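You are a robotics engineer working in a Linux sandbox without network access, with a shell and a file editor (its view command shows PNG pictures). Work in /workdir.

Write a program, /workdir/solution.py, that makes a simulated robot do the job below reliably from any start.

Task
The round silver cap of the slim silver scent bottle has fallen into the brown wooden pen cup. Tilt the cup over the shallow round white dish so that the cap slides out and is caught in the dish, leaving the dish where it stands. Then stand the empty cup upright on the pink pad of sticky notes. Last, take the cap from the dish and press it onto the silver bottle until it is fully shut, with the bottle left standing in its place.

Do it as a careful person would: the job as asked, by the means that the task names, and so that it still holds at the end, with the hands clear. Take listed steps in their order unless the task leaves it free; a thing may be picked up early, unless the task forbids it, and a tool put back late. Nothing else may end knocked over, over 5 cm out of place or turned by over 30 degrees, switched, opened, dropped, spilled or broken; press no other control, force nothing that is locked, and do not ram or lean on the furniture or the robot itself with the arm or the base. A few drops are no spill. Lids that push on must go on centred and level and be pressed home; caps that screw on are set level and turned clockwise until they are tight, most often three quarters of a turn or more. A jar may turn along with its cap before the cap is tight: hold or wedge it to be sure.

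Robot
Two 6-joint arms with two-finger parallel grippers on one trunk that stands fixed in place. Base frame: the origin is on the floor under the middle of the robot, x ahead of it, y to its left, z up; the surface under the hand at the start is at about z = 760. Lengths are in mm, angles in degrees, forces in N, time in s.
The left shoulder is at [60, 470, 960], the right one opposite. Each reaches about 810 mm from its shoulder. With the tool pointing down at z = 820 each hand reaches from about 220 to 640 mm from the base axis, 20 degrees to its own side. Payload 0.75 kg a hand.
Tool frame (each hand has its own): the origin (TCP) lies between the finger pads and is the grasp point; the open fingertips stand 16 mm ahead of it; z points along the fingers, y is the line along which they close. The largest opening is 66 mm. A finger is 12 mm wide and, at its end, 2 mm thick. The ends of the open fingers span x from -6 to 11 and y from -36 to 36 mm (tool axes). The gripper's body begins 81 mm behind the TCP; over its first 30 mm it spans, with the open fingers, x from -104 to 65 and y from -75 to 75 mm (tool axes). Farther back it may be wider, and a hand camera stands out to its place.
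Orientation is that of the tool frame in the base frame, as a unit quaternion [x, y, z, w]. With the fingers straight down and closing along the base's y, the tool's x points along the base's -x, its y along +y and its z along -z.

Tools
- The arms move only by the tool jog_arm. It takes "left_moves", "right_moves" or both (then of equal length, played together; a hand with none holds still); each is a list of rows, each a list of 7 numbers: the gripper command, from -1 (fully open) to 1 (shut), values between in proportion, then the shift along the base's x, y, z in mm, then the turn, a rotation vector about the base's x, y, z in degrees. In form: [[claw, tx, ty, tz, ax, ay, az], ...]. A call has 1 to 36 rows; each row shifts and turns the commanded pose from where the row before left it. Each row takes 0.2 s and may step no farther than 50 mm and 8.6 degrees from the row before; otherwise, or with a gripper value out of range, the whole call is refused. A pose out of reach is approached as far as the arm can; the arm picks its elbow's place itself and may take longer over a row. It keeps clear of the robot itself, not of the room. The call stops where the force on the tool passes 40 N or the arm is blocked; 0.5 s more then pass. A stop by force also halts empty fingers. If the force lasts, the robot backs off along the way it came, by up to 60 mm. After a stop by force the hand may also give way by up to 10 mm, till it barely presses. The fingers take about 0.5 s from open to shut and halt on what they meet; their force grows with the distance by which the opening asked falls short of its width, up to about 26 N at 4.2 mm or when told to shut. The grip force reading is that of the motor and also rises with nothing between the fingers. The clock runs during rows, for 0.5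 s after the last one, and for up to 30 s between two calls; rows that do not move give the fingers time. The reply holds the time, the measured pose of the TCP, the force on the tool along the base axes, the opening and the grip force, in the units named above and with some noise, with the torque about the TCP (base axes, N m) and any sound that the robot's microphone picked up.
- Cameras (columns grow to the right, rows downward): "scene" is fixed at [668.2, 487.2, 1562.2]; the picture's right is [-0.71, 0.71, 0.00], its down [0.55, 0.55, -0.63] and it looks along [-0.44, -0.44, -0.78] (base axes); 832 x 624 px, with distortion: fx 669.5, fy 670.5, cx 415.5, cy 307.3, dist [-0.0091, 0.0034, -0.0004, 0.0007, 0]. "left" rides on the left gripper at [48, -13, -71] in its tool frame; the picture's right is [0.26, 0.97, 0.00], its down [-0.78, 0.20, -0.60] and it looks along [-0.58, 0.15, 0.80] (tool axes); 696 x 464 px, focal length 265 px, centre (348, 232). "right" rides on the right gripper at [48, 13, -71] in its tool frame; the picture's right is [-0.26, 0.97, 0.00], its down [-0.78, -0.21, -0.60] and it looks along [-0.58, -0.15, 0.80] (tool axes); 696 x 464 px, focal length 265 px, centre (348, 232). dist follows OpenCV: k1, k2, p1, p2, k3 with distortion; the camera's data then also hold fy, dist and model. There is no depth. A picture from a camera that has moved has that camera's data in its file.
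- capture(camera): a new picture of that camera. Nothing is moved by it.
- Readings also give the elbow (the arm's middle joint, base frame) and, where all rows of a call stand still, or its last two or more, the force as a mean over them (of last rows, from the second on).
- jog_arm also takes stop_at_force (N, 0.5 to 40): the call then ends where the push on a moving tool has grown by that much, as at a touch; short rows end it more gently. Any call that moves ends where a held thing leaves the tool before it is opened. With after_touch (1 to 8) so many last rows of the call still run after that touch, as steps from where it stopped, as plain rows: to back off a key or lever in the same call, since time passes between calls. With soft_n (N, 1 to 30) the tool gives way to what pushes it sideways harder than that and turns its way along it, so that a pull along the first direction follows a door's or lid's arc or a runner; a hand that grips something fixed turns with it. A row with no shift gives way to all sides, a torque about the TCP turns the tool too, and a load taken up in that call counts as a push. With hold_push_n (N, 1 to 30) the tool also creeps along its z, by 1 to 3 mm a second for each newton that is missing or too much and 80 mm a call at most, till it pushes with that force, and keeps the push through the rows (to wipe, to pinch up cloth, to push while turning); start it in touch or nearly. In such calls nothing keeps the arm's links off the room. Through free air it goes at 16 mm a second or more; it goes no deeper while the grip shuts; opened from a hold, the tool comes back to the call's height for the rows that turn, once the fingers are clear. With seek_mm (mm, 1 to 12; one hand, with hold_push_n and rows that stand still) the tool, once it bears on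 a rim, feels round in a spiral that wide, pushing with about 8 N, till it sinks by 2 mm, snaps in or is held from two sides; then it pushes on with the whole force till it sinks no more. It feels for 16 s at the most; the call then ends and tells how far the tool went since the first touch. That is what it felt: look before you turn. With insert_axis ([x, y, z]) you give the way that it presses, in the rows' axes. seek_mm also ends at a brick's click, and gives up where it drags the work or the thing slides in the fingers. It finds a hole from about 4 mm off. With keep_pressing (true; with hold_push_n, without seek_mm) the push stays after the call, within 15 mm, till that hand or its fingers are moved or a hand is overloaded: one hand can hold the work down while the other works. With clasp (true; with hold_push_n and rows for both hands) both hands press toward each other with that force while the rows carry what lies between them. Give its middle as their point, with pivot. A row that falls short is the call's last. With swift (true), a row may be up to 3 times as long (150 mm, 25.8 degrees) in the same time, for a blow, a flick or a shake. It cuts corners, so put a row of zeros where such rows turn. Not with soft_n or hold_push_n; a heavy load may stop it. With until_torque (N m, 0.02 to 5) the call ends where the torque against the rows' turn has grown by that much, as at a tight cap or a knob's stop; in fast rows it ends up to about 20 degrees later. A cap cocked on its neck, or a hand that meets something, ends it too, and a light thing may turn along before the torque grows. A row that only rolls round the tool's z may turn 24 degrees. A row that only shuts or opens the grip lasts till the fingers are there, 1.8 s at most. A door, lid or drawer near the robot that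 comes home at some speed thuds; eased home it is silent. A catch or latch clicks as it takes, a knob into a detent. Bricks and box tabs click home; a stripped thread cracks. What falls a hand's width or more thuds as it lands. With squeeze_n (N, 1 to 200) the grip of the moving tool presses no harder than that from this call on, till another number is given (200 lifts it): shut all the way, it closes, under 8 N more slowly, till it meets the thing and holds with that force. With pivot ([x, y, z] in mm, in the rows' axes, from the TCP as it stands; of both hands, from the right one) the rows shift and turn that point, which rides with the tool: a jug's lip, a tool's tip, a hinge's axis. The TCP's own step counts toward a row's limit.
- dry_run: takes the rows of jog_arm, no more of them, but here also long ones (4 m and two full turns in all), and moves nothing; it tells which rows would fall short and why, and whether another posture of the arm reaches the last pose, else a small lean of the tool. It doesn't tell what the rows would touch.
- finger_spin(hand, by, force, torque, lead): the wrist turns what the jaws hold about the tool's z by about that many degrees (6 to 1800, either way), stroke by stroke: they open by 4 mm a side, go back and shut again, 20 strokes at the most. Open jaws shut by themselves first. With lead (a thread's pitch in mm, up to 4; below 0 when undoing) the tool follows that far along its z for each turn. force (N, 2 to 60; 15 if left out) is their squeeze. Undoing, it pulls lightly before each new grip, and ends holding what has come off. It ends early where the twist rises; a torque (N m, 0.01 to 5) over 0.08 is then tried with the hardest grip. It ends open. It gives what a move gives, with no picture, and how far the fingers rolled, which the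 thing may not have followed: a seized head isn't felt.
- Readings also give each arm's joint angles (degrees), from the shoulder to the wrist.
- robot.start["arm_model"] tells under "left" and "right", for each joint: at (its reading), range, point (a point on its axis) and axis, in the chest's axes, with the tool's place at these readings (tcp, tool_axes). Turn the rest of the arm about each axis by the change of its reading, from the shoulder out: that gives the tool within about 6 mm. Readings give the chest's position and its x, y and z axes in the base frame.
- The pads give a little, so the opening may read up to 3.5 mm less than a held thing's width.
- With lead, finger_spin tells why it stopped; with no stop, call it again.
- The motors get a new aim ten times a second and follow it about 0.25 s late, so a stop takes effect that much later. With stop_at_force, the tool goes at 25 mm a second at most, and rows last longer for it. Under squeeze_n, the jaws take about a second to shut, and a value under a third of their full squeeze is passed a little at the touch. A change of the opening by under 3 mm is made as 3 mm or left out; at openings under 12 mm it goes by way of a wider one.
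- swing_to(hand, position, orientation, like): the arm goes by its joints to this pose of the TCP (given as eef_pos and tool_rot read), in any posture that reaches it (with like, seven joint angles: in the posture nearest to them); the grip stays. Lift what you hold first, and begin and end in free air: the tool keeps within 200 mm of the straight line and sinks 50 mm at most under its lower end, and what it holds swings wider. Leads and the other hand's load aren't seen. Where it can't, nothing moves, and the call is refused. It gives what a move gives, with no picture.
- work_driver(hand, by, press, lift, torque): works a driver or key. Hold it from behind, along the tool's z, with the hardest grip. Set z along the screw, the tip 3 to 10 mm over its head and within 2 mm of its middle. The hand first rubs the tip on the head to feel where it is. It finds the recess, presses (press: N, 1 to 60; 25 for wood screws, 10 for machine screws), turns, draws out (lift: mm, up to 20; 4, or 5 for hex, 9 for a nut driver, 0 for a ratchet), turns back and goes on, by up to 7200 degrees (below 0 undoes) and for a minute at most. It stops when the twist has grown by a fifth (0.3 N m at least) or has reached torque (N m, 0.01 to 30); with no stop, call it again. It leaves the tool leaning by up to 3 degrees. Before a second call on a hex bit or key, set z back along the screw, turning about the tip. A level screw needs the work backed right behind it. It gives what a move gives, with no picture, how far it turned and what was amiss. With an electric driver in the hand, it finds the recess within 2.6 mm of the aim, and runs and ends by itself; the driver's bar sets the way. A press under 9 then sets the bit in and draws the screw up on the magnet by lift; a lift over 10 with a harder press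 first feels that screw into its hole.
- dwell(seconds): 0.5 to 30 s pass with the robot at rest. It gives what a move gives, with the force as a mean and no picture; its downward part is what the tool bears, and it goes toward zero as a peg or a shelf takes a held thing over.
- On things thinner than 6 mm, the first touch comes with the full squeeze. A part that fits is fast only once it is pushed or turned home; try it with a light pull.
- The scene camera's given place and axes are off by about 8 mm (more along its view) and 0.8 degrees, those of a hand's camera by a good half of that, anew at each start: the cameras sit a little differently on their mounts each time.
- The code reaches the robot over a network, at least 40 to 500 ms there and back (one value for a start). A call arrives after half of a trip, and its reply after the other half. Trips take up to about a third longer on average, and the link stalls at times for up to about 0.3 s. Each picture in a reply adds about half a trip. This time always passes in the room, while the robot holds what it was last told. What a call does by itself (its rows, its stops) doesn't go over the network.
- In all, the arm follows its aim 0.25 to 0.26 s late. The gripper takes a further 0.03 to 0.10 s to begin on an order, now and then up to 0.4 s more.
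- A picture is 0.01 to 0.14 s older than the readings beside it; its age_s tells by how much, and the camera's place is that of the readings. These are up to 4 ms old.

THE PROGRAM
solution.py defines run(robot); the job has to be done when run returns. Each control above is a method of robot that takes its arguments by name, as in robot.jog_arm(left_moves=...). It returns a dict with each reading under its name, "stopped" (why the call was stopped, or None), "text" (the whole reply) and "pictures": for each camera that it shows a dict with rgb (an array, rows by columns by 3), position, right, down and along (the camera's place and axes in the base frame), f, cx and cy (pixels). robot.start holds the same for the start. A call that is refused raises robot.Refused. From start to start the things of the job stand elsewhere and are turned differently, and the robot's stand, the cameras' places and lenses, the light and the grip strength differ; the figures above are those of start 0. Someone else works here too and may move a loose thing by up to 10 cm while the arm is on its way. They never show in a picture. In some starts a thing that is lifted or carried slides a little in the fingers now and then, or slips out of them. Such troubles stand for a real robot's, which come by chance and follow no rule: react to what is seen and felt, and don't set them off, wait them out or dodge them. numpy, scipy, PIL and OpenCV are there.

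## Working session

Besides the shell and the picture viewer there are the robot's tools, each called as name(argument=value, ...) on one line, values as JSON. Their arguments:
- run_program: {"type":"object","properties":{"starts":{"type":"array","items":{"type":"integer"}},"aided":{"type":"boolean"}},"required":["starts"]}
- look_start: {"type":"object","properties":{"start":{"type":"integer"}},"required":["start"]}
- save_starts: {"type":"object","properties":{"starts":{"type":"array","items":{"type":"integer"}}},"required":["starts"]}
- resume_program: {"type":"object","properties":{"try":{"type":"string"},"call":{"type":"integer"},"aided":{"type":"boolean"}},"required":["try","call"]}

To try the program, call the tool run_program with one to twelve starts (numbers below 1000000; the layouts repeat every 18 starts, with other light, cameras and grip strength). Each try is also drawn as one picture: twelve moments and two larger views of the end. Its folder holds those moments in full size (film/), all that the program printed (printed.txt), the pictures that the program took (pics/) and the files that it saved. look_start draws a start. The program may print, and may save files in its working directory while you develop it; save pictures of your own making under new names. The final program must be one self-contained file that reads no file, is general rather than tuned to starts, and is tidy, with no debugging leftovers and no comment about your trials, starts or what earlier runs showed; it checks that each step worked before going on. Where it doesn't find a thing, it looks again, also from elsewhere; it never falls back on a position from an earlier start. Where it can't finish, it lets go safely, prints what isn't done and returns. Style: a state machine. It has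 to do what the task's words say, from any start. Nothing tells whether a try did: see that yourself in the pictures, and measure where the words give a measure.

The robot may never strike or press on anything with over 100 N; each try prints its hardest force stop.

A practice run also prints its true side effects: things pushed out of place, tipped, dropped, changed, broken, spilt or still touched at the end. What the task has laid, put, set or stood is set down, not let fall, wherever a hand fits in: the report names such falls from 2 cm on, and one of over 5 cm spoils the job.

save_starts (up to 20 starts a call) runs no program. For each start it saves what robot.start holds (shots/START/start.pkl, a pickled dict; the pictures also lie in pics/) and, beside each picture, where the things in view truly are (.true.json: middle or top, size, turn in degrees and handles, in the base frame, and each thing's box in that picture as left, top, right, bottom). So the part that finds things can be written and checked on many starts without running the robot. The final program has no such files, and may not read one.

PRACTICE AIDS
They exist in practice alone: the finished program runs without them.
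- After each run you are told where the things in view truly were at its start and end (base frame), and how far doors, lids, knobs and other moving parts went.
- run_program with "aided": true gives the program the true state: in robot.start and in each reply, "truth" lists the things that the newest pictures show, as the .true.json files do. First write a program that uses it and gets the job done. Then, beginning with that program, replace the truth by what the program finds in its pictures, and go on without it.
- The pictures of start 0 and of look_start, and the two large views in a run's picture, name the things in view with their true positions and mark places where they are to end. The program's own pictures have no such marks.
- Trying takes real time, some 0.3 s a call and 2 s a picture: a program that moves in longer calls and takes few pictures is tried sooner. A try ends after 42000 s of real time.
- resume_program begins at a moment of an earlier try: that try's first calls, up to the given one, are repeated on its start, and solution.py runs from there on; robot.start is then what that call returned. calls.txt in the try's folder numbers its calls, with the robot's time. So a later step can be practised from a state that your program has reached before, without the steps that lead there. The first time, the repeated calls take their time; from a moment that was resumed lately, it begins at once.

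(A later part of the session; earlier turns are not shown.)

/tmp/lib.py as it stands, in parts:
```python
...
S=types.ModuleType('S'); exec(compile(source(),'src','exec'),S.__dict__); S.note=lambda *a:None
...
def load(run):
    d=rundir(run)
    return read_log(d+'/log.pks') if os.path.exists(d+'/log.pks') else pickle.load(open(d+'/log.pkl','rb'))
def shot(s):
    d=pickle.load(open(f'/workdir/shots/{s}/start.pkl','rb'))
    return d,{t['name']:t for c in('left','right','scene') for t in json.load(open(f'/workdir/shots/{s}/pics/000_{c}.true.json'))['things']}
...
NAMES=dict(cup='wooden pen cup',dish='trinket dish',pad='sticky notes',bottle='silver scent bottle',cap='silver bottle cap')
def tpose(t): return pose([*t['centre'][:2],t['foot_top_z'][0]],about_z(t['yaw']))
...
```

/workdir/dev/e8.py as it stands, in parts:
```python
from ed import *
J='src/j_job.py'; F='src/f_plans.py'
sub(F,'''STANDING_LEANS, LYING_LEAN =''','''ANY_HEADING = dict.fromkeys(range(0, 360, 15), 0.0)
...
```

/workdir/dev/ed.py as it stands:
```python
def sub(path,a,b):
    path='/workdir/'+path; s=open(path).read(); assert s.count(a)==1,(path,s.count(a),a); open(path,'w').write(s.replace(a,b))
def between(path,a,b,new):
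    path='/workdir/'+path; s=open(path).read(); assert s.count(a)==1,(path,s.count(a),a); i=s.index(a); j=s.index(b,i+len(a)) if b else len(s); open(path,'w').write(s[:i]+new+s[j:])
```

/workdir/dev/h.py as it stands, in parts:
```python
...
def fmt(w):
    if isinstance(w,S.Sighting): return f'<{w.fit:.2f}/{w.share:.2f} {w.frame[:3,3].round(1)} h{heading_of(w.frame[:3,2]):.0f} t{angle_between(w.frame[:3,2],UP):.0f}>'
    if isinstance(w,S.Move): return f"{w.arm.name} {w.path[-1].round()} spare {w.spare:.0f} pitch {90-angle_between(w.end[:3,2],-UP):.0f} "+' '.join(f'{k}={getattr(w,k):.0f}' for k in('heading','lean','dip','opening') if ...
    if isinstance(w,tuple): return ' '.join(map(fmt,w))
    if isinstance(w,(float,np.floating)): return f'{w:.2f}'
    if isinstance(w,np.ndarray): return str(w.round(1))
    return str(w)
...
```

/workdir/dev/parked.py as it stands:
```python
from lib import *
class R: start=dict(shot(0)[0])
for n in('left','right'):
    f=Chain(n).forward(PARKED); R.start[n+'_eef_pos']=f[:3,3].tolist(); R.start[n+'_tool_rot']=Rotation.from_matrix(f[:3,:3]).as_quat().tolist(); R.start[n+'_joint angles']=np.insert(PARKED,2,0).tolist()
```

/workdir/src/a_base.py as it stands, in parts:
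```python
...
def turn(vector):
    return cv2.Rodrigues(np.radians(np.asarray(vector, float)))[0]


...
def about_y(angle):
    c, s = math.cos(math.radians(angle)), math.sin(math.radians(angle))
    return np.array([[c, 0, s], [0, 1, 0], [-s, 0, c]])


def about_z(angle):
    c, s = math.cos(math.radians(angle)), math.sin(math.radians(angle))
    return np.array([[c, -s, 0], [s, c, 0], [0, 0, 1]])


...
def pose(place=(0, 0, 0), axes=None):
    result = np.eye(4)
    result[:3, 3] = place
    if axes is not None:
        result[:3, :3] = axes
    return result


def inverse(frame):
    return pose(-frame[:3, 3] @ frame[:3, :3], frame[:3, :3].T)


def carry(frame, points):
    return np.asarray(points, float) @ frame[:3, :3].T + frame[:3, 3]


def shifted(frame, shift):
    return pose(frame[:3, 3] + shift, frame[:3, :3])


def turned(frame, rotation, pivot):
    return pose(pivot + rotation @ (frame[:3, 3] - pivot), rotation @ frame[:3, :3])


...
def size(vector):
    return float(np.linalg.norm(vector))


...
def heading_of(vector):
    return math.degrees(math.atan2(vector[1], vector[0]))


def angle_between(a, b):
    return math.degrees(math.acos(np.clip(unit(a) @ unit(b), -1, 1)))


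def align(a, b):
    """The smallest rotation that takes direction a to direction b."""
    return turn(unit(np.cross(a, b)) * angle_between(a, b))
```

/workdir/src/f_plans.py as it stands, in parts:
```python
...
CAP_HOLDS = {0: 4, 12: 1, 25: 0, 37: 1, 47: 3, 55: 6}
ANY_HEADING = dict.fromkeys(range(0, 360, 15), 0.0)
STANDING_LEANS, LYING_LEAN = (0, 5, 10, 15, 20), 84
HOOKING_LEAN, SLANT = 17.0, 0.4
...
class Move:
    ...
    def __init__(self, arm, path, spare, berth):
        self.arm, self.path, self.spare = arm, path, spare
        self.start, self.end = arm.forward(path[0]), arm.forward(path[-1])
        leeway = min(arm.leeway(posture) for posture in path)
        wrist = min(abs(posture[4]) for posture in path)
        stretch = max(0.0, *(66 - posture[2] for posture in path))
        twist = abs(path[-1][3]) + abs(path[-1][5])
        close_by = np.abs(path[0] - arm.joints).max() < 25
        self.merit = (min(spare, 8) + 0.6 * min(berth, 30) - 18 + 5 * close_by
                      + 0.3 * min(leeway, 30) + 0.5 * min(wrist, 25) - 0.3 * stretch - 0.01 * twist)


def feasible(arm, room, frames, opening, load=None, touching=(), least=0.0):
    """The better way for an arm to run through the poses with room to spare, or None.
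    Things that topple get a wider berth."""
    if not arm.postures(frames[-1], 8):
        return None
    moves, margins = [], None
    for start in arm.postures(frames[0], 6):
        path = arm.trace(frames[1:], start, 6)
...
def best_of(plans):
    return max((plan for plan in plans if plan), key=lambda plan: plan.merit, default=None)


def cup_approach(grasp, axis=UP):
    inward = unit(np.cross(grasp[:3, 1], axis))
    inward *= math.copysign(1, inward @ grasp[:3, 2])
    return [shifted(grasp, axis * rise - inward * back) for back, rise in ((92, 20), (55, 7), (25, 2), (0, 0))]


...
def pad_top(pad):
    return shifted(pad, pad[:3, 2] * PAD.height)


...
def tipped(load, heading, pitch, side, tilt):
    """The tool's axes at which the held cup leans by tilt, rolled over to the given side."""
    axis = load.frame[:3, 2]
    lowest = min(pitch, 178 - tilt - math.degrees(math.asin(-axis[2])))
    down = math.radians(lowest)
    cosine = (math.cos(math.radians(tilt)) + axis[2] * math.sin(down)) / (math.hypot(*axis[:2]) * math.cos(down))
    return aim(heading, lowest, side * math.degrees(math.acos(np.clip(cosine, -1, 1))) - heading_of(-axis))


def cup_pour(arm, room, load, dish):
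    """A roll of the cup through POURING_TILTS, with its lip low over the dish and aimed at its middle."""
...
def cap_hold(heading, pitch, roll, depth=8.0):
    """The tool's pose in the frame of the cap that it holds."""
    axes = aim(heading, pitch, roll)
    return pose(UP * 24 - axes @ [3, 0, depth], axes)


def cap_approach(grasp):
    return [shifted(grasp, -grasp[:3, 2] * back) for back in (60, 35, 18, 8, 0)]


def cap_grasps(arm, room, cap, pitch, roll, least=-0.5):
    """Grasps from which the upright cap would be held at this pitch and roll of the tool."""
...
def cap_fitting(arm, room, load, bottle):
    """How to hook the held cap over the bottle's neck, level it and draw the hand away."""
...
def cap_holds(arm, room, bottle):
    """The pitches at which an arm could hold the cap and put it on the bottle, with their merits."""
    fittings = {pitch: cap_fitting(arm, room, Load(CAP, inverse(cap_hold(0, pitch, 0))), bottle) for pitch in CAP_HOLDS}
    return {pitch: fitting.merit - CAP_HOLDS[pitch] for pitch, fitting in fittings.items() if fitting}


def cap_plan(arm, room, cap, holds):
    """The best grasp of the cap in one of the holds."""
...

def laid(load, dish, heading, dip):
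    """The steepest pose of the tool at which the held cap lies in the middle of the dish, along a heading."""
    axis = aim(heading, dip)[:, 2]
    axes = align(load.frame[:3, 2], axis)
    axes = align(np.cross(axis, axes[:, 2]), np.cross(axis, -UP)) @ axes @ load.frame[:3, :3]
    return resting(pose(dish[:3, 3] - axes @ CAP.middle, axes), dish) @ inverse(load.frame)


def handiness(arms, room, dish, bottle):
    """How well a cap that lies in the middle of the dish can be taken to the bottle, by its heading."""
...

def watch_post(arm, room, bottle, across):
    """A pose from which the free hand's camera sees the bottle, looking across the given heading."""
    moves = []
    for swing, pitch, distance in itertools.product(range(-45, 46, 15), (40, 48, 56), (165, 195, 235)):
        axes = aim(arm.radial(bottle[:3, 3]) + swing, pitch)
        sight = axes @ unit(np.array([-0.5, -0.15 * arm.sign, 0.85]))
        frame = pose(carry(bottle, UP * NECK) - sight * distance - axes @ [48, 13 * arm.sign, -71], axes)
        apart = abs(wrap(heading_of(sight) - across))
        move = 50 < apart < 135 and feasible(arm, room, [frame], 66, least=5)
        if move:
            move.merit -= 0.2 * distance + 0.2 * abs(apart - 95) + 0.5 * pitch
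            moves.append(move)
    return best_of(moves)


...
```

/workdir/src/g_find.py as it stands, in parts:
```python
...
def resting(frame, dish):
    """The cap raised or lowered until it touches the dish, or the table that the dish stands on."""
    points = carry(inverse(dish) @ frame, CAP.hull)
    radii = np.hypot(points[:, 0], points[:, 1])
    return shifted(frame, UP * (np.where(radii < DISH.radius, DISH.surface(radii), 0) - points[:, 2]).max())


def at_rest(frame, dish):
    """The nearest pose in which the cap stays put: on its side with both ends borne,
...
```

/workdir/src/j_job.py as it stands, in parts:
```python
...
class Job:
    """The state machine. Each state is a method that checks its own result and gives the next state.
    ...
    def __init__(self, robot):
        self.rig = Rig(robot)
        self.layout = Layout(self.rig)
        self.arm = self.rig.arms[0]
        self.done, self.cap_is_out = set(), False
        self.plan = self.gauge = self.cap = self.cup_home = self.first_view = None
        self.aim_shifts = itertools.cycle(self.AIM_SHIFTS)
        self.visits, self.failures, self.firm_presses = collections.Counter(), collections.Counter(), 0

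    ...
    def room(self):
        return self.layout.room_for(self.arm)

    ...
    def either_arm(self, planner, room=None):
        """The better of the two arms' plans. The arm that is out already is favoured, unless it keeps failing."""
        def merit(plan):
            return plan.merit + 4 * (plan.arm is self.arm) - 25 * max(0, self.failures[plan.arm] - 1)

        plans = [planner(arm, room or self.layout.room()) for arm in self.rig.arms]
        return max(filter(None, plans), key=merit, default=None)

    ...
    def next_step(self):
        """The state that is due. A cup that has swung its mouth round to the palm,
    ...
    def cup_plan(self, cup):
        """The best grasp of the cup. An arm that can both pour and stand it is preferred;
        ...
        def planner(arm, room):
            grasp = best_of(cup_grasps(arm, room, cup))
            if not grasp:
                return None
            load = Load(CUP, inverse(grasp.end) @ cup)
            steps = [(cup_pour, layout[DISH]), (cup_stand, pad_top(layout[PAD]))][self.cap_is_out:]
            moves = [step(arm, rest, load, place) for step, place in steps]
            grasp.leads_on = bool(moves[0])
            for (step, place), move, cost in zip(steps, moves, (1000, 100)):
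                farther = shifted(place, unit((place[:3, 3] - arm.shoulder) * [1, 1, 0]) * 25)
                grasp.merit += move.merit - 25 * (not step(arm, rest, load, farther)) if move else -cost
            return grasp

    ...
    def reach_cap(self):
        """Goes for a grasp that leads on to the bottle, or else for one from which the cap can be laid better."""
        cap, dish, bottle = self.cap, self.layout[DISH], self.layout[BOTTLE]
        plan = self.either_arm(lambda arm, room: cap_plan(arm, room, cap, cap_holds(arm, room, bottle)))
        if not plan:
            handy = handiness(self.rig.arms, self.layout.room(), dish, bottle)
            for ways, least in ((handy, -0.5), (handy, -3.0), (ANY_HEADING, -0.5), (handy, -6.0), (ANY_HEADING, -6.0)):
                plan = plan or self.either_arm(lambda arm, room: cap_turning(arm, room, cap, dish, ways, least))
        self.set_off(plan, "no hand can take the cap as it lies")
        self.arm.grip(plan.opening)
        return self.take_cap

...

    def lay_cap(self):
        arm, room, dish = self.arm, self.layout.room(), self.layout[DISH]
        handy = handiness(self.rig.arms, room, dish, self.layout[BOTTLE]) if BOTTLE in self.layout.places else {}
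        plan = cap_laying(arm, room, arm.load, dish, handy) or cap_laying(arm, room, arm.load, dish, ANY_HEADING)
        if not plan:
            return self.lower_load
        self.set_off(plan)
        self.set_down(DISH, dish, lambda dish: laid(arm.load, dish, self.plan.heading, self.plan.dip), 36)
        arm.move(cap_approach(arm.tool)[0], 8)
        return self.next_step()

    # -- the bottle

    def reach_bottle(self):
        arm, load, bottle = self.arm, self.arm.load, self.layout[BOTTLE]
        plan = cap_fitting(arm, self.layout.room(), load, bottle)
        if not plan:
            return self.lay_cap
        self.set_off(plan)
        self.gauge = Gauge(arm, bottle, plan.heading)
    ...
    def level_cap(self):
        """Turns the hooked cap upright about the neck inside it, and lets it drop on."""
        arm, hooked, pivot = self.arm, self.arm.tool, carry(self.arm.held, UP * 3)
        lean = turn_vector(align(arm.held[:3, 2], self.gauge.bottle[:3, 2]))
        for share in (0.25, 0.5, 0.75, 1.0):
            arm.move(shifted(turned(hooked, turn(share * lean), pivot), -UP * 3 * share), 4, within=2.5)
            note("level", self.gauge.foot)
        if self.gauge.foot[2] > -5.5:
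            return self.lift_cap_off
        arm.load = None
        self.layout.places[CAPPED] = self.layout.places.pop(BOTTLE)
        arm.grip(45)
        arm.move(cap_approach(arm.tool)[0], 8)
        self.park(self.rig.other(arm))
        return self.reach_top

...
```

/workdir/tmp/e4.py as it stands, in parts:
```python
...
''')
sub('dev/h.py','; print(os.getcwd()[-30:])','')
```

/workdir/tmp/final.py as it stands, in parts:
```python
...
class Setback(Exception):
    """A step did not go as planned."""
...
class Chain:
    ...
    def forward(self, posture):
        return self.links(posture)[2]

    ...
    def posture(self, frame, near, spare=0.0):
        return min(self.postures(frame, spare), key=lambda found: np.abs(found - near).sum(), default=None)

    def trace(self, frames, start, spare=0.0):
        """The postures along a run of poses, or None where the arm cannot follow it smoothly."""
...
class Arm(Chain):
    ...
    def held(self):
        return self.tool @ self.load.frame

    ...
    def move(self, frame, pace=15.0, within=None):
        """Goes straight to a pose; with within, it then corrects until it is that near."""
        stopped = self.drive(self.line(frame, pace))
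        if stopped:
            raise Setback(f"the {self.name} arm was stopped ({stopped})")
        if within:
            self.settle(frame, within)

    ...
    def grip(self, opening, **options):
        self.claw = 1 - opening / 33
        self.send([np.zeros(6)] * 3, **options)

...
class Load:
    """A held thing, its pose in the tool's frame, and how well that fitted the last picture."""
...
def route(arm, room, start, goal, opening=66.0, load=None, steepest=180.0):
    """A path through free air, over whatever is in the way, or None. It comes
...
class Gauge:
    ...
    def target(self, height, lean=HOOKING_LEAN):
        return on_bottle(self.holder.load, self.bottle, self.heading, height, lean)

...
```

```bash
cd /workdir/dev; cat > t71.py <<'EOF'
"""gravity lever about the closing axis along the first carry and the first half of the pour"""
from lib import *
from multiprocessing import Pool
from parked import R
TS=[shot(s)[1] for s in range(18)]
def case(s):
    T=TS[s]; job=S.Job(R); lay=job.layout
    lay.places={sh:tpose(T[NAMES[S.NAMES[sh]]]) for sh in (CUP,DISH,PAD,BOTTLE)}
    p=job.cup_plan(lay[CUP]); arm=p.arm; load=Load(CUP,inverse(p.end)@lay[CUP]); del lay.places[CUP]; room=lay.room()
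    q=cup_pour(arm,room,load,lay[DISH])
    if not q: return s,'nopour'
    a=arm.trace([shifted(p.end,UP*20)],p.path[-1])[0]; path=route(arm,room,a,q.path[0],56,load,75)
    def lever(x):
        f=arm.forward(x); return float(np.cross((f@load.frame)[:3,2],UP)@f[:3,1])
    L=[lever(x) for x in path]
    return s,arm.name,'route %.2f %.2f'%(min(L),max(L)),np.array([lever(x) for x in q.path]).round(2),round(q.merit)
with Pool(2) as p:
    for o in p.map(case,range(18)): print(*o)
EOF
python3 t71.py; python3 - <<'EOF'
from ed import *
sub('src/f_plans.py','''    """The tool's axes at which the held cup leans by tilt, rolled over to the given side."""
    axis = load.frame[:3, 2]
    lowest = min(pitch, 178 - tilt - math.degrees(math.asin(-axis[2])))
''','''    """The tool's axes at which the held cup leans by tilt, rolled over to the given side.
    As long as its mouth is up, the cup is kept from leaning its weight back towards the palm."""
    axis = load.frame[:3, 2]
    balanced = math.degrees(math.asin(-axis[2] * math.cos(math.radians(tilt))))
    lowest = min(max(pitch, balanced), 178 - tilt - math.degrees(math.asin(-axis[2])))
''')
sub('src/j_job.py','''        arm.load = None
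        arm.grip(min(66, arm.opening + 14))
        return self.recover
''','''        away = cap_approach(arm.tool) if arm.load.shape is CAP else cup_approach(arm.tool, arm.held[:3, 2])
        arm.load = None
        arm.grip(min(66, arm.opening + 14))
        arm.move(away[0], 8)
        return self.recover
''')
EOF
python3 t71.py
```

```text
0 left route -0.18 0.31 [-0.01 -0.22 -0.46 -0.58 -0.7  -0.81 -0.72 -0.63 -0.52 -0.41] -75
1 left route -0.33 0.01 [-0.01 -0.22 -0.46 -0.58 -0.7  -0.81 -0.72 -0.63 -0.52 -0.41] -74
2 left route -0.17 0.01 [-0.01 -0.22 -0.46 -0.58 -0.7  -0.81 -0.72 -0.63 -0.52 -0.41] -78
3 left route -0.08 0.48 [-0.01 -0.22 -0.46 -0.58 -0.7  -0.81 -0.72 -0.63 -0.52 -0.41] -79
4 left route -0.17 0.00 [-0.05 -0.23 -0.44 -0.54 -0.64 -0.74 -0.73 -0.63 -0.52 -0.41] -74
5 left route -0.08 0.16 [ 0.16 -0.02 -0.22 -0.33 -0.43 -0.52 -0.61 -0.63 -0.52 -0.41] -79
6 left route -0.17 0.42 [-0.01 -0.22 -0.46 -0.58 -0.7  -0.81 -0.72 -0.63 -0.52 -0.41] -78
7 left route -0.34 0.02 [-0.01 -0.22 -0.46 -0.58 -0.7  -0.81 -0.72 -0.63 -0.52 -0.41] -74
8 left route -0.33 0.05 [-0.05 -0.23 -0.44 -0.54 -0.64 -0.74 -0.73 -0.63 -0.52 -0.41] -72
9 left route -0.17 0.18 [-0.01 -0.22 -0.46 -0.58 -0.7  -0.81 -0.72 -0.63 -0.52 -0.41] -77
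10 left route -0.01 0.20 [-0.01 -0.22 -0.46 -0.58 -0.7  -0.81 -0.72 -0.63 -0.52 -0.41] -75
11 right route -0.01 0.04 [-0.01 -0.22 -0.46 -0.58 -0.7  -0.81 -0.72 -0.63 -0.52 -0.41] -80
12 left route -0.17 0.42 [-0.01 -0.22 -0.46 -0.58 -0.7  -0.81 -0.72 -0.63 -0.52 -0.41] -79
13 left route -0.34 0.01 [-0.01 -0.22 -0.46 -0.58 -0.7  -0.81 -0.72 -0.63 -0.52 -0.41] -74
14 left route -0.26 -0.00 [-0.01 -0.22 -0.46 -0.58 -0.7  -0.81 -0.72 -0.63 -0.52 -0.41] -76
15 left route -0.01 0.57 [-0.01 -0.22 -0.46 -0.58 -0.7  -0.81 -0.72 -0.63 -0.52 -0.41] -92
16 left route -0.34 0.01 [-0.01 -0.22 -0.46 -0.58 -0.7  -0.81 -0.72 -0.63 -0.52 -0.41] -75
17 left route -0.01 0.45 [ 0.45  0.24  0.   -0.12 -0.24 -0.35 -0.45 -0.52 -0.52 -0.41] -93
0 left route -0.18 0.31 [-0.01 -0.22 -0.46 -0.58 -0.7  -0.81 -0.72 -0.63 -0.52 -0.41] -75
1 left route -0.33 0.01 [-0.01 -0.22 -0.46 -0.58 -0.7  -0.81 -0.72 -0.63 -0.52 -0.41] -74
2 left route -0.17 0.01 [-0.01 -0.22 -0.46 -0.58 -0.7  -0.81 -0.72 -0.63 -0.52 -0.41] -78
3 left route -0.08 0.48 [-0.01 -0.22 -0.46 -0.58 -0.7  -0.81 -0.72 -0.63 -0.52 -0.41] -79
4 left route -0.17 0.00 [-0.05 -0.23 -0.44 -0.54 -0.64 -0.74 -0.73 -0.63 -0.52 -0.41] -74
5 left route -0.11 0.01 [-0.05 -0.23 -0.44 -0.54 -0.64 -0.74 -0.73 -0.63 -0.52 -0.41] -83
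6 left route -0.17 0.42 [-0.01 -0.22 -0.46 -0.58 -0.7  -0.81 -0.72 -0.63 -0.52 -0.41] -78
7 left route -0.34 0.02 [-0.01 -0.22 -0.46 -0.58 -0.7  -0.81 -0.72 -0.63 -0.52 -0.41] -74
8 left route -0.33 0.05 [-0.05 -0.23 -0.44 -0.54 -0.64 -0.74 -0.73 -0.63 -0.52 -0.41] -72
9 left route -0.17 0.18 [-0.01 -0.22 -0.46 -0.58 -0.7  -0.81 -0.72 -0.63 -0.52 -0.41] -77
10 left route -0.01 0.20 [-0.01 -0.22 -0.46 -0.58 -0.7  -0.81 -0.72 -0.63 -0.52 -0.41] -75
11 right route -0.01 0.04 [-0.01 -0.22 -0.46 -0.58 -0.7  -0.81 -0.72 -0.63 -0.52 -0.41] -80
12 left route -0.17 0.42 [-0.01 -0.22 -0.46 -0.58 -0.7  -0.81 -0.72 -0.63 -0.52 -0.41] -79
13 left route -0.34 0.01 [-0.01 -0.22 -0.46 -0.58 -0.7  -0.81 -0.72 -0.63 -0.52 -0.41] -74
14 left route -0.26 -0.00 [-0.01 -0.22 -0.46 -0.58 -0.7  -0.81 -0.72 -0.63 -0.52 -0.41] -76
15 left route -0.01 0.57 [-0.01 -0.22 -0.46 -0.58 -0.7  -0.81 -0.72 -0.63 -0.52 -0.41] -92
16 left route -0.34 0.01 [-0.01 -0.22 -0.46 -0.58 -0.7  -0.81 -0.72 -0.63 -0.52 -0.41] -75
17 left route -0.16 0.39 [ 0.   -0.   -0.   -0.12 -0.24 -0.35 -0.45 -0.52 -0.52 -0.41] -94
```

```bash
cd /workdir/dev; python3 - <<'EOF'
from ed import *
sub('src/f_plans.py','''- 0.3 * stretch - 0.01 * twist)

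''','''- 0.3 * stretch - 0.01 * twist)

    def lead_into(self, following):
        """Bends the wrist to the side that leaves the shorter way to the following move, if it can."""
        start = self.arm.posture(self.start, following.path[0], 6)
        path = self.arm.trace([self.arm.forward(posture) for posture in self.path[1:]], start, 6)
        if path:
            self.path = [start, *path]

''')
sub('src/j_job.py','''            grasp.leads_on = bool(moves[0])
''','''            grasp.leads_on = bool(moves[0])
            if grasp.leads_on:
                grasp.lead_into(moves[0])
''')
sub('dev/t71.py',"np.array([lever(x) for x in q.path]).round(2),","a.round(),q.path[0].round(),q.path[-1].round(),")
EOF
python3 t71.py
```

```text
0 left route -0.01 0.09 [ 53.  32. 113. -85.  49. 135.] [  49.   24.  120. -132.   39.   96.] [  60.   40.  113. -139.   79.   -7.] -75
1 left route -0.33 0.01 [  9.  17. 149. -52. -45.  14.] [  58.   15.  138. -112.   55.   98.] [  68.   36.  126. -116.   92.   -5.] -74
2 left route -0.17 0.01 [ 60.  34. 107. 102. -53. -48.] [ 44.  36.  97. 119.  33. -80.] [ 36.  50.  89. 138.  68.  16.] -78
3 left route -0.01 0.08 [  24.   33.  111.   86.   48. -134.] [ 49.  38.  92. 116.  31. -77.] [ 41.  52.  84. 137.  66.  17.] -79
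4 left route -0.17 0.00 [ 50.  35. 109.  29. -25. -19.] [ 59.  39.  90. 114.  31. -75.] [ 51.  53.  80. 134.  60.  21.] -74
5 left route -0.11 0.01 [ 44.  40.  98. -24. -18.  19.] [ 64.  46.  75. 134.  13. -83.] [ 56.  56.  73. 155.  48.   9.] -83
6 left route -0.01 0.06 [  18.   29.  120.   85.   51. -140.] [ 44.  32. 104. 102.  48. -78.] [ 37.  49.  90. 121.  78.  24.] -78
7 left route -0.34 0.02 [  4.  17. 147. -83. -51.  19.] [  55.   18.  132. -111.   53.   95.] [  65.   38.  120. -118.   90.   -9.] -74
8 left route -0.05 0.03 [  29.   39.  100. -127.   25.  143.] [  43.   32.  104. -124.   34.   86.] [  52.   46.   95. -136.   66.  -15.] -72
9 left route -0.01 0.11 [  26.   31.  115.   76.   56. -138.] [ 58.  32. 105. 125.  35. -87.] [ 49.  46.  98. 139.  72.  12.] -77
10 left route -0.01 0.20 [   3.   35.  106.   53.   74. -142.] [ 25.  24. 120. 132.  39. -96.] [ 14.  40. 113. 139.  79.   7.] -75
11 right route -0.01 0.04 [ 67.  50.  74. 105. -38. -78.] [ 62.  51.  67. 105. -70. -12.] [ 63.  49.  90.  75. -90. 129.] -80
12 left route -0.01 0.06 [  20.   31.  114.   87.   47. -136.] [ 44.  36.  97. 100.  47. -73.] [ 37.  52.  82. 120.  76.  27.] -79
13 left route -0.34 0.01 [   7.   28.  120. -102.  -56.   39.] [  54.   20.  129. -136.   43.  101.] [  66.   37.  122. -138.   84.   -3.] -74
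14 left route -0.26 -0.00 [ 27.  25. 128.  -4. -28.   2.] [ 42.  29. 111. 128.  37. -91.] [ 32.  43. 104. 139.  75.  10.] -76
15 left route -0.01 0.57 [ 48.  27. 123.  51. -32. -28.] [  34.   48.   58. -104.  -43.   33.] [  38.   53.   82.  -45.  -66. -138.] -92
16 left route -0.34 0.01 [ 26.  23. 132. -80. -46.  30.] [  56.   24.  121. -133.   40.   97.] [  67.   40.  114. -139.   80.   -6.] -75
17 left route 0.00 0.06 [  28.   30.  116.   94.   44. -138.] [ 44.  40.  88.  96.  46. -67.] [ 37.  57.  72. 120.  72.  32.] -94
```

```bash
cd /workdir/dev; cat > t72.py <<'EOF'
"""planner-level chains of cap turnings"""
from lib import *
from multiprocessing import Pool
from parked import R
import collections
TS=[shot(s)[1] for s in range(18)]
def setup(k,rng,s):
    T=TS[s]; job=S.Job(R); lay=job.layout; e=np.r_[rng.normal(0,10,2),0]
    lay.places={sh:shifted(tpose(T[NAMES[S.NAMES[sh]]]),e) for sh in (DISH,PAD,BOTTLE)}
    moved=''
    if k//18%4==3:
        sh=[DISH,PAD,BOTTLE][rng.integers(3)]
        while True:
            f=shifted(lay[sh],about_z(rng.uniform(0,360))[:,0]*rng.uniform(50,100))
            if all(size(f[:2,3]-g[:2,3])>o.radius+sh.radius+15 for o,g in lay.places.items() if o is not sh) and 330<f[0,3]<620: break
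        lay.places[sh]=f; moved=S.NAMES[sh]+str(f[:2,3].round())
    lay.places[CUP]=pad_top(lay[PAD]); return job,lay,moved
def case(k):
    rng=np.random.default_rng(k); s=k%18; job,lay,moved=setup(k,rng,s); dish=pose(lay[DISH][:3,3])
    kind=['lie','lie','head','lie','lie','head','foot'][k//18%7]; out=about_z(rng.uniform(0,360))[:,0]
    if kind=='lie':
        hd=rng.uniform(0,360); ax=aim(hd,0); along=abs(out@ax[:,2]); r=rng.uniform(0,18+14*along)
    else: r=rng.uniform(0,23); ax=aim(heading_of(-out),(90 if kind=='head' else -90)+r*.8)
    job.cap=at_rest(pose(dish[:3,3]+out*r-ax@CAP.middle,ax),dish); job.done|={S.POURED,S.STOOD}; job.cap_is_out=True
    def set_off(plan,why=''):
        if not plan: raise Setback(why)
        job.plan,job.arm=plan,plan.arm
    job.set_off=set_off
    def set_down(sup,place,target,op):
        f=target(place)@job.arm.load.frame; job.arm.load=None
        f=turned(shifted(f,np.r_[rng.normal(0,3,2),0]),about_z(rng.normal(0,5)),carry(f,CAP.middle)); job.cap=at_rest(f,dish); return f,place
    job.set_down=set_down
    for a in job.rig.arms: a.grip=a.move=lambda *x,**y:None
    log=[f'{kind} r{r:.0f} h{heading_of(job.cap[:3,2]):.0f}']; t=time.time(); res='LOOP'
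    try:
        for n in range(6):
            job.reach_cap(); p=job.plan; arm=p.arm
            arm.load=Load(CAP,turned(inverse(p.end)@job.cap,about_y(rng.normal(0,3)),np.array([3,0,8.])))
            if cap_fitting(arm,lay.room(),arm.load,lay[BOTTLE]): res=n; break
            st=job.lay_cap()
            if st==job.lower_load: res='NOLAY'; break
            log.append(f"{arm.name[0]}{p.spare:.0f}>{heading_of(job.cap[:3,2]):.0f}/{90-angle_between(job.cap[:3,2],UP):.0f}")
    except Setback as x: res='NONE'
    return k,s,kind,res,moved,log,round(time.time()-t)
if __name__=='__main__':
    ks=eval(sys.argv[1])
    with Pool(2) as p: O=p.map(case,ks,1)
    print(sorted(collections.Counter((o[2],str(o[3])) for o in O).items()),max(o[6] for o in O))
    for o in O:
        if o[3] not in(0,1): print(*o)
EOF
time python3 t72.py "range(252)"
```

```text
[(('foot', '0'), 34), (('foot', '1'), 2), (('head', '1'), 62), (('head', '2'), 4), (('head', '3'), 2), (('head', '4'), 1), (('head', 'LOOP'), 3), (('lie', '0'), 115), (('lie', '1'), 24), (('lie', '2'), 4), (('lie', '3'), 1)] 47
8 8 lie 2  ['lie r28 h-76', 'l1>-10/-0', 'l-0>109/-0'] 13
17 17 lie 3  ['lie r5 h133', 'l2>164/-0', 'l1>155/-0', 'l2>-173/0'] 16
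44 8 head LOOP  ['head r22 h146', 'l2>-20/0', 'l2>-44/0', 'l2>-44/0', 'l2>-41/-0', 'l2>-42/-0', 'l2>163/-0'] 26
51 15 head LOOP  ['head r5 h92', 'l5>-66/0', 'l2>-74/-0', 'l2>-83/-0', 'l2>-78/0', 'l3>-78/0', 'l2>-79/0'] 44
57 3 lie 2 bottle[ 437. -115.] ['lie r15 h155', 'l-0>86/0', 'l1>92/0'] 11
98 8 head 2  ['head r7 h25', 'l4>-12/0', 'l-0>107/-0'] 13
105 15 head LOOP  ['head r12 h35', 'l2>-71/0', 'l2>-57/-0', 'l2>-46/-0', 'l2>-78/-0', 'l2>-75/-0', 'l3>-75/0'] 47
107 17 head 4  ['head r17 h-179', 'l2>-22/-0', 'l3>-68/-0', 'l3>-73/-0', 'r0>-177/-0'] 27
128 2 lie 2 bottle[ 388. -124.] ['lie r21 h-29', 'l2>-36/-0', 'r-2>-150/0'] 12
146 2 lie 2  ['lie r27 h122', 'l1>176/0', 'l-0>-160/-0'] 7
174 12 head 2  ['head r9 h-28', 'l5>-89/-0', 'l1>-166/-0'] 9
177 15 head 3  ['head r12 h-147', 'l1>-71/0', 'l3>-71/-0', 'l3>-70/-0'] 21
179 17 head 3  ['head r3 h-14', 'r2>45/0', 'r2>45/0', 'r2>43/0'] 17
224 8 head 2  ['head r3 h-138', 'l5>-18/0', 'l-2>110/0'] 12
231 15 head 2  ['head r9 h56', 'l4>-75/0', 'l1>101/-0'] 15
real	8m45.534s
user	17m19.725s
sys	0m0.205s
```

```bash
cd /workdir/dev; cat > t73.py <<'EOF'
from t72 import *
def laid2(load,dish,heading,dip,roll):
    axis = aim(heading, dip)[:, 2]
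    axes = align(load.frame[:3, 2], axis)
    axes = turn(axis*roll) @ align(np.cross(axis, axes[:, 2]), np.cross(axis, -UP)) @ axes @ load.frame[:3, :3]
    return resting(pose(dish[:3, 3] - axes @ CAP.middle, axes), dish) @ inverse(load.frame)
def one(s):
    rng=np.random.default_rng(0); rng.normal=None if 0 else rng.normal
    job,lay,_=setup(0,np.random.default_rng(3),s); room=lay.room(); dish=lay[DISH]; out=[f'layout {s} dish {dish[:2,3].round()} bottle {lay[BOTTLE][:2,3].round()} pad {lay[PAD][:2,3].round()}']
    H=handiness(job.rig.arms,room,dish,lay[BOTTLE]); out.append('handy        '+''.join('#' if h in H else '.' for h in ANY_HEADING))
    for arm in job.rig.arms:
        for pitch in(50,25,0,-25,-45,-60):
          row=f'{arm.name[0]} {pitch:4d}  '
          for roll in(0,180):
            load=Load(CAP,inverse(cap_hold(0,pitch,roll))); t='     '
            for h in ANY_HEADING:
                def ok(rolls):
                    for dip in(0,15,-15,30,-30):
                        for r in rolls:
                            down=laid2(load,dish,h,dip,r)
                            m=feasible(arm, room, [shifted(down, UP * rise) for rise in (45, 20, 1)], 36, least=-0.5)
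                            if m and arm.trace(cap_approach(down)[::-1], m.path[-1], 4): return True
                t+='#' if ok([0]) else '+' if ok([-20,20]) else '.'
            row+=t
          out.append(row)
    return '\n'.join(out)
def one_(s):
    return one(s)
if __name__=='__main__':
    with Pool(2) as p: print(*p.map(one,[8,15,17]),sep='\n')
EOF
sed -i 's/rng=np.random.default_rng(0); rng.normal=None if 0 else rng.normal//' t73.py; time python3 t73.py
```

```text
layout 8 dish [518.  44.] bottle [456. -86.] pad [516. 337.]
handy        ...######.#######.......
l   50       .....+###+##.++.........     ....++#######++.........
l   25       ...+++###.##.+++++......     .+++++#######+++++......
l    0       #+++..###.##...+++######     .+++..#######..+++###+##
l  -25       #++++++......+++++######     ...+++.........++.###.##
l  -45       #++.............++######     .++.............++###.##
l  -60       #+...............+######     ..................###.##
r   50       ........................     ........................
r   25       ........................     ........................
r    0       ........................     ........................
r  -25       ........................     ........................
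r  -45       ........................     ........................
r  -60       ........................     ........................
layout 15 dish [488. -20.] bottle [ 424. -121.] pad [416. 313.]
handy        ........................
l   50       .....++##+##............     .....+######+...........
l   25       ......###.##............     .......#####............
l    0       ++.....##.##....+++####+     .+.....####.....+++##+#+
l  -25       ++...............++#####     ...................##.##
l  -45       ...................#####     ...................##.##
l  -60       +.................+#####     ...................##.##
r   50       ........................     ..............##........
r   25       ........+...............     ........................
r    0       ..+.+...................     ...............#........
r  -25       ..##....................     ........................
r  -45       ....+...................     ........................
r  -60       .++.....................     ........................
layout 17 dish [492. -35.] bottle [ 440. -148.] pad [477. 212.]
handy        .......##.####..........
l   50       ......+##+#+............     ......+#####+...........
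l   25       .......##.#.............     .......#####............
l    0       +.........#......+++..++     ........##.......++.+.++
l  -25       +................++####+     ...................##.#.
l  -45       ...................####.     ...................####.
l  -60       ...................####+     ...................####.
r   50       ..........++.++.........     ..........+.#++#........
r   25       ......++++.........+....     ........++..#..#++.++...
r    0       #.+#++..............++..     ..+.........#.###...++..
r  -25       #.+#....+.............+.     .......++.........+.+...
r  -45       #..#++...............+..     .....................++.
r  -60       #++#..................+.     ........................
real	0m8.639s
user	0m13.484s
sys	0m0.109s
```

```bash
cd /workdir/dev; cat > t74.py <<'EOF'
from t72 import *
def one(a):
    s,k=a
    job,lay,_=setup(0,np.random.default_rng(k),s); room=lay.room(); dish=lay[DISH]; b=lay[BOTTLE]
    out=f'{s:2d} dish {dish[:2,3].round()} bottle {b[:2,3].round()} '
    for arm in job.rig.arms:
        holds=cap_holds(arm,room,b); t=''
        for h in ANY_HEADING:
            axes=aim(h,0); cap=resting(pose(dish[:3,3]-axes@CAP.middle,axes),dish); t+='#' if cap_plan(arm,room,cap,holds) else '.'
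        out+=f" {arm.name[0]} {''.join('h' if p in holds else '-' for p in CAP_HOLDS)} {t} {'S' if cap_plan(arm,room,resting(pose(dish[:3,3]),dish),holds) else '-'}"
    return out
with Pool(2) as p: print(*p.map(one,[(s,3) for s in range(18)]+[(s,k) for s in (15,17) for k in (0,1,2,4)]),sep='\n')
EOF
time python3 t74.py; python3 sm.py 43_15 | fold -w 220 | head -30
```

```text
 0 dish [425.  55.] bottle [377. -50.]  l hhhhh- ..##############...###.. S r hhhhhh ........................ -
 1 dish [364. 128.] bottle [383. -92.]  l hhhh-- ######################## S r hhhhhh ...............###...... S
 2 dish [515.  15.] bottle [ 449. -165.]  l ------ ........................ - r hhhhhh .............###........ S
 3 dish [486. -34.] bottle [ 491. -204.]  l ------ ........................ - r hhhhhh .......###############.. S
 4 dish [ 404. -110.] bottle [ 544. -202.]  l ------ ........................ - r hhhhhh ######################## S
 5 dish [ 426. -143.] bottle [ 534. -210.]  l ------ ........................ - r hhhhhh ######################.. S
 6 dish [445.   0.] bottle [ 424. -161.]  l ------ ........................ - r hhhhhh #......#########..###### S
 7 dish [395. 117.] bottle [476. -79.]  l hh---- ######################## - r hhhhhh ..............#####..... S
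 8 dish [518.  44.] bottle [456. -86.]  l hhh--- ...######.#######....... - r hhhhhh ........................ -
 9 dish [381. -51.] bottle [ 496. -163.]  l ------ ........................ - r hhhhhh ######################## S
10 dish [550. 220.] bottle [530.  27.]  l hhhh-- ...###################.. S r hh---- ........................ -
11 dish [ 451. -143.] bottle [ 449. -247.]  l ------ ........................ - r hhhhhh ##################..#### S
12 dish [467. -16.] bottle [ 484. -164.]  l ------ ........................ - r hhhhhh .......#############..#. S
13 dish [367.  60.] bottle [477. -64.]  l hhh--- ######################## - r hhhhhh #.......################ S
14 dish [491.  69.] bottle [ 444. -142.]  l h----- ...######..#########.... - r hhhhhh ........................ S
15 dish [488. -20.] bottle [ 424. -121.]  l hh---- ........................ - r hhhhhh ........................ S
16 dish [375.  21.] bottle [ 440. -161.]  l ------ ........................ - r hhhhhh ###...################## S
17 dish [492. -35.] bottle [ 440. -148.]  l h----- ........................ - r hhhhhh .......##.####.......... S
15 dish [469.   5.] bottle [405. -96.]  l hhh--- ...#############........ - r hhhhhh ........................ -
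15 dish [471.  14.] bottle [407. -87.]  l hhhh-- ...#############........ S r hhhhhh ........................ -
15 dish [470.   1.] bottle [ 406. -100.]  l hhh--- ...######.######........ - r hhhhhh ........................ -
15 dish [461.   4.] bottle [397. -97.]  l hhh--- ...#############........ - r hhhhhh ........................ -
17 dish [473. -10.] bottle [ 421. -123.]  l hh---- ...##........###........ - r hhhhhh .......##..###.......... S
17 dish [475.  -1.] bottle [ 423. -114.]  l hh---- ...#####...#####........ - r hhhhhh ........#..###.......... S
17 dish [474. -14.] bottle [ 422. -127.]  l hh---- ...##.........##........ - r hhhhhh .......##..####......... S
17 dish [465. -11.] bottle [ 413. -124.]  l hh---- ...#####...#.###........ - r hhhhhh .......##..####......... S
043_start15: [l e122. s8 p35] TAKE_CUP@10 (cup1.12 load1.23) [l e91. s4 p-10] SLID31/66@25 (load1.02) [l e72. s1 p71] SLID9/8@29 (load1.29) [l e72. s1 p63] <pped@40> (load1.17) [l e114. s8 p35] TAKE_CUP@48 (cup1.17 load1
.24) [l e91. s4 p-10] (load1.19) POUR@64 <thud@71> (load1.10) g0.87 [l e138. s11 p35] (load1.21) STAND_CUP@87 (load1.16 pad1.13 stood1.26) FIND_CAP@97 [l e73. s31 p72] (dish0.72 cap0.83) [l e75. s4 p59] TAKE_CAP@103 (cap
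0.79 load0.88) LAY_CAP@114 [l e83. s2 p44] (load0.71 dish1.09) FIND_CAP@125 [l e72. s31 p72] (dish0.87 cap0.88) [l e63. s2 p65] TAKE_CAP@130 (cap0.79 load0.91) LAY_CAP@142 [l e77. s6 p50] SLID5/3@144 (load0.84 dish0.80) 
FIND_CAP@151 [l e67. s31 p72] (dish0.98 cap0.73) [l e56. s2 p67] TAKE_CAP@155 (cap0.89 load0.96) LAY_CAP@169 [l e65. s3 p65] (load0.86 dish0.73) FIND_CAP@179 [l e71. s31 p72] (dish0.69 cap0.85) [l e67. s2 p64] TAKE_CAP@1
83 (cap0.91 load0.87) LAY_CAP@195 [l e66. s3 p65] (load0.86 dish0.77) FIND_CAP@209 [l e71. s31 p72] (dish0.67 cap0.87) [l e61. s2 p67] TAKE_CAP@213 (cap0.88 load0.92) LAY_CAP@224 [l e65. s3 p65] (load0.86 dish0.75) FIND_
CAP@235 [l e71. s31 p72] (dish0.75 cap0.86) [l e62. s2 p67] TAKE_CAP@239 (cap0.90 load0.93) LAY_CAP@251 [l e66. s3 p64] (load0.84 dish0.80) FIND_CAP@261 [l e71. s31 p72] (dish0.72 cap0.88) [l e61. s2 p67] TAKE_CAP@265 (c
ap0.86 load0.91) LAY_CAP@277 [l e64. s2 p66] (load0.87 dish0.78) FIND_CAP@288 [l e71. s31 p72] (dish0.71 cap0.85) [l e63. s2 p66] TAKE_CAP@292 (cap0.86 load0.89) LAY_CAP@308 [l e64. s3 p66] <pped@317> (load0.83 dish0.70)
 FIND_CAP@319 [l e71. s31 p72] (dish0.76 cap0.86) [l e63. s2 p67] TAKE_CAP@323 (cap0.92 load0.91) LAY_CAP@334 [l e65. s2 p66] (load0.85 dish0.79) FIND_CAP@345 [l e71. s31 p72] (dish0.72 cap0.83) [l e62. s2 p67] TAKE_CAP@
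349 (cap0.92 load0.93) LAY_CAP@360 [l e66. s6 p64] (load0.83 dish0.77) FIND_CAP@371 [l e71. s31 p72] (dish0.70 cap0.86) [l e62. s2 p67] TAKE_CAP@375 (cap0.89 load0.90) LAY_CAP@387 [l e65. s3 p65] (load0.85 dish0.79) FIND
_CAP@402 [l e71. s31 p72] (dish0.70 cap0.86) [l e62. s2 p67] TAKE_CAP@406 (cap0.90 load0.89) LAY_CAP@417 [l e65. s2 p65] (load0.84 dish0.66) FIND_CAP@427 !!Giving up: find_cap has been tried too often. !!Not done: pressi
ng the cap home on the bottle

real	0m36.917s
user	1m8.860s
sys	0m0.087s
```

```bash
cd /workdir/dev; cat > e31.py <<'EOF'
from ed import *
sub('src/f_plans.py','ANY_HEADING = dict.fromkeys(range(0, 360, 15), 0.0)\n','''TURNING_HOLDS = list(itertools.product((0, 25, -25, 40, 52, -45, -60), (0, 180)))
CAP_RESTS = [aim(heading, 0)[:, 2] for heading in range(0, 360, 15)] + [UP]
''')
between('src/f_plans.py','def laid(','def watch_post(','''def in_dish(axes, dish):
    return resting(pose(dish[:3, 3] - axes @ CAP.middle, axes), dish)


def laid(load, dish, axes, axis):
    """The tool's pose, turned as little from axes as need be, at which the held cap
    points along an axis and touches the middle of the dish."""
    axes = align(axes @ load.frame[:3, 2], axis) @ axes
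    return in_dish(axes @ load.frame[:3, :3], dish) @ inverse(load.frame)


def handiness(arms, room, dish, bottle):
    """For each of CAP_RESTS, how well a cap that rests so in the middle of the dish
    can be got to the bottle, if need be by way of other rests."""
    caps = [in_dish(align(UP, axis), dish) for axis in CAP_RESTS]
    holds = {arm: cap_holds(arm, room, bottle) for arm in arms}
    plans = [best_of(cap_plan(arm, room, cap, holds[arm]) for arm in arms) for cap in caps]
    merits = np.array([plan.merit if plan else -150.0 for plan in plans])
    links = [np.array([any(cap_grasps(arm, room, cap, *hold, 0.5)) for cap in caps])
             for arm in arms for hold in TURNING_HOLDS]
    for link in links * 3:
        merits[link] = np.maximum(merits[link], merits.max(where=link, initial=-150) - 50)
    lying = merits[:-1]
    return np.r_[(np.roll(lying, 1) + 2 * lying + np.roll(lying, -1)) / 4, merits[-1] - 8]


def laying_ways(load, rest):
    """The tool's axes from which the held cap comes to rest along a given axis, each with its cost."""
    if rest[2] > 0.5:
        yield from ((about_z(heading) @ align(load.frame[:3, 2], UP), 0) for heading in range(0, 360, 15))
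        return
    for dip, roll in itertools.product((0, 15, 30, -15, -30), (0, 20, -20)):
        axis = aim(heading_of(rest), dip)[:, 2]
        axes = align(load.frame[:3, 2], axis)
        steepest = align(np.cross(axis, axes[:, 2]), np.cross(axis, -UP)) @ axes
        yield turn(axis * roll) @ steepest, 0.3 * abs(dip) + 0.25 * abs(roll)


def cap_laying(arm, room, load, dish, handy):
    """How to put the held cap down in the dish so that it rests as handily as it can."""
    best = None
    for rest in np.argsort(-handy):
        for axes, cost in laying_ways(load, CAP_RESTS[rest]):
            if best and best.merit > handy[rest] - cost + 25:
                continue
            down = in_dish(axes @ load.frame[:3, :3], dish) @ inverse(load.frame)
            move = feasible(arm, room, [shifted(down, UP * rise) for rise in (45, 20, 1)], 36, least=-0.5)
            if move and arm.trace(cap_approach(down)[::-1], move.path[-1], 4):
                move.rest, move.axis = rest, axes @ load.frame[:3, 2]
                move.merit += handy[rest] - cost
                best = best_of([best, move])
    return best


def cap_turning(arm, room, cap, dish, handy, leasts):
    """The best grasp of a cap that lies awkwardly, from which it can be put down better."""
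    plans = []
    for hold in TURNING_HOLDS:
        grasp = next(filter(None, (best_of(cap_grasps(arm, room, cap, *hold, least)) for least in leasts)), None)
        laying = grasp and cap_laying(arm, room, Load(CAP, inverse(grasp.end) @ cap), dish, handy)
        if laying:
            grasp.merit += laying.merit + 8 * min(0.0, grasp.spare)
            plans.append(grasp)
    return best_of(plans)


''')
sub('src/j_job.py','''            handy = handiness(self.rig.arms, self.layout.room(), dish, bottle)
            for ways, least in ((handy, -0.5), (handy, -3.0), (ANY_HEADING, -0.5), (handy, -6.0), (ANY_HEADING, -6.0)):
                plan = plan or self.either_arm(lambda arm, room: cap_turning(arm, room, cap, dish, ways, least))
''','''            handy = self.handy_rests()
            plan = self.either_arm(lambda arm, room: cap_turning(arm, room, cap, dish, handy))
''')
sub('src/f_plans.py','def cap_turning(arm, room, cap, dish, handy, leasts):','def cap_turning(arm, room, cap, dish, handy):')
sub('src/f_plans.py','''        grasp = next(filter(None, (best_of(cap_grasps(arm, room, cap, *hold, least)) for least in leasts)), None)
''','''        grasps = (best_of(cap_grasps(arm, room, cap, *hold, least)) for least in (-0.5, -3, -6))
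        grasp = next(filter(None, grasps), None)
''')
between('src/j_job.py','    def lay_cap(self):','    # -- the bottle','''    def handy_rests(self):
        """The merits of the ways in which the cap can rest; those that were tried already count for less."""
        layout = self.layout
        if BOTTLE not in layout.places:
            return -self.rests_tried
        return handiness(self.rig.arms, layout.room(), layout[DISH], layout[BOTTLE]) - 20 * self.rests_tried

    def lay_cap(self):
        arm, dish = self.arm, self.layout[DISH]
        plan = cap_laying(arm, self.layout.room(), arm.load, dish, self.handy_rests())
        if not plan:
            return self.lower_load
        self.set_off(plan)
        self.rests_tried += [axis @ CAP_RESTS[plan.rest] > 0.9 for axis in CAP_RESTS]
        self.set_down(DISH, dish, lambda dish: laid(arm.load, dish, plan.end[:3, :3], plan.axis), 36)
        arm.move(cap_approach(arm.tool)[0], 8)
        return self.next_step()

''')
sub('src/j_job.py','''        self.aim_shifts = itertools.cycle(self.AIM_SHIFTS)
''','''        self.aim_shifts, self.rests_tried = itertools.cycle(self.AIM_SHIFTS), np.zeros(len(CAP_RESTS))
''')
sub('dev/h.py',"('heading','lean','dip','opening')","('heading','lean','rest','opening')")
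EOF
python3 e31.py; time python3 t72.py "[8,17,44,51,57,98,105,107,128,146,174,177,179,224,231]"
```

```text
[(('head', '1'), 9), (('head', '4'), 1), (('lie', '1'), 5)] 69
177 15 head 4  ['head r12 h-147', 'l1>-71/0', 'l3>-41/0', 'l3>-10/0', 'l2>72/0'] 69
real	2m32.839s
user	4m55.045s
sys	0m0.121s
```

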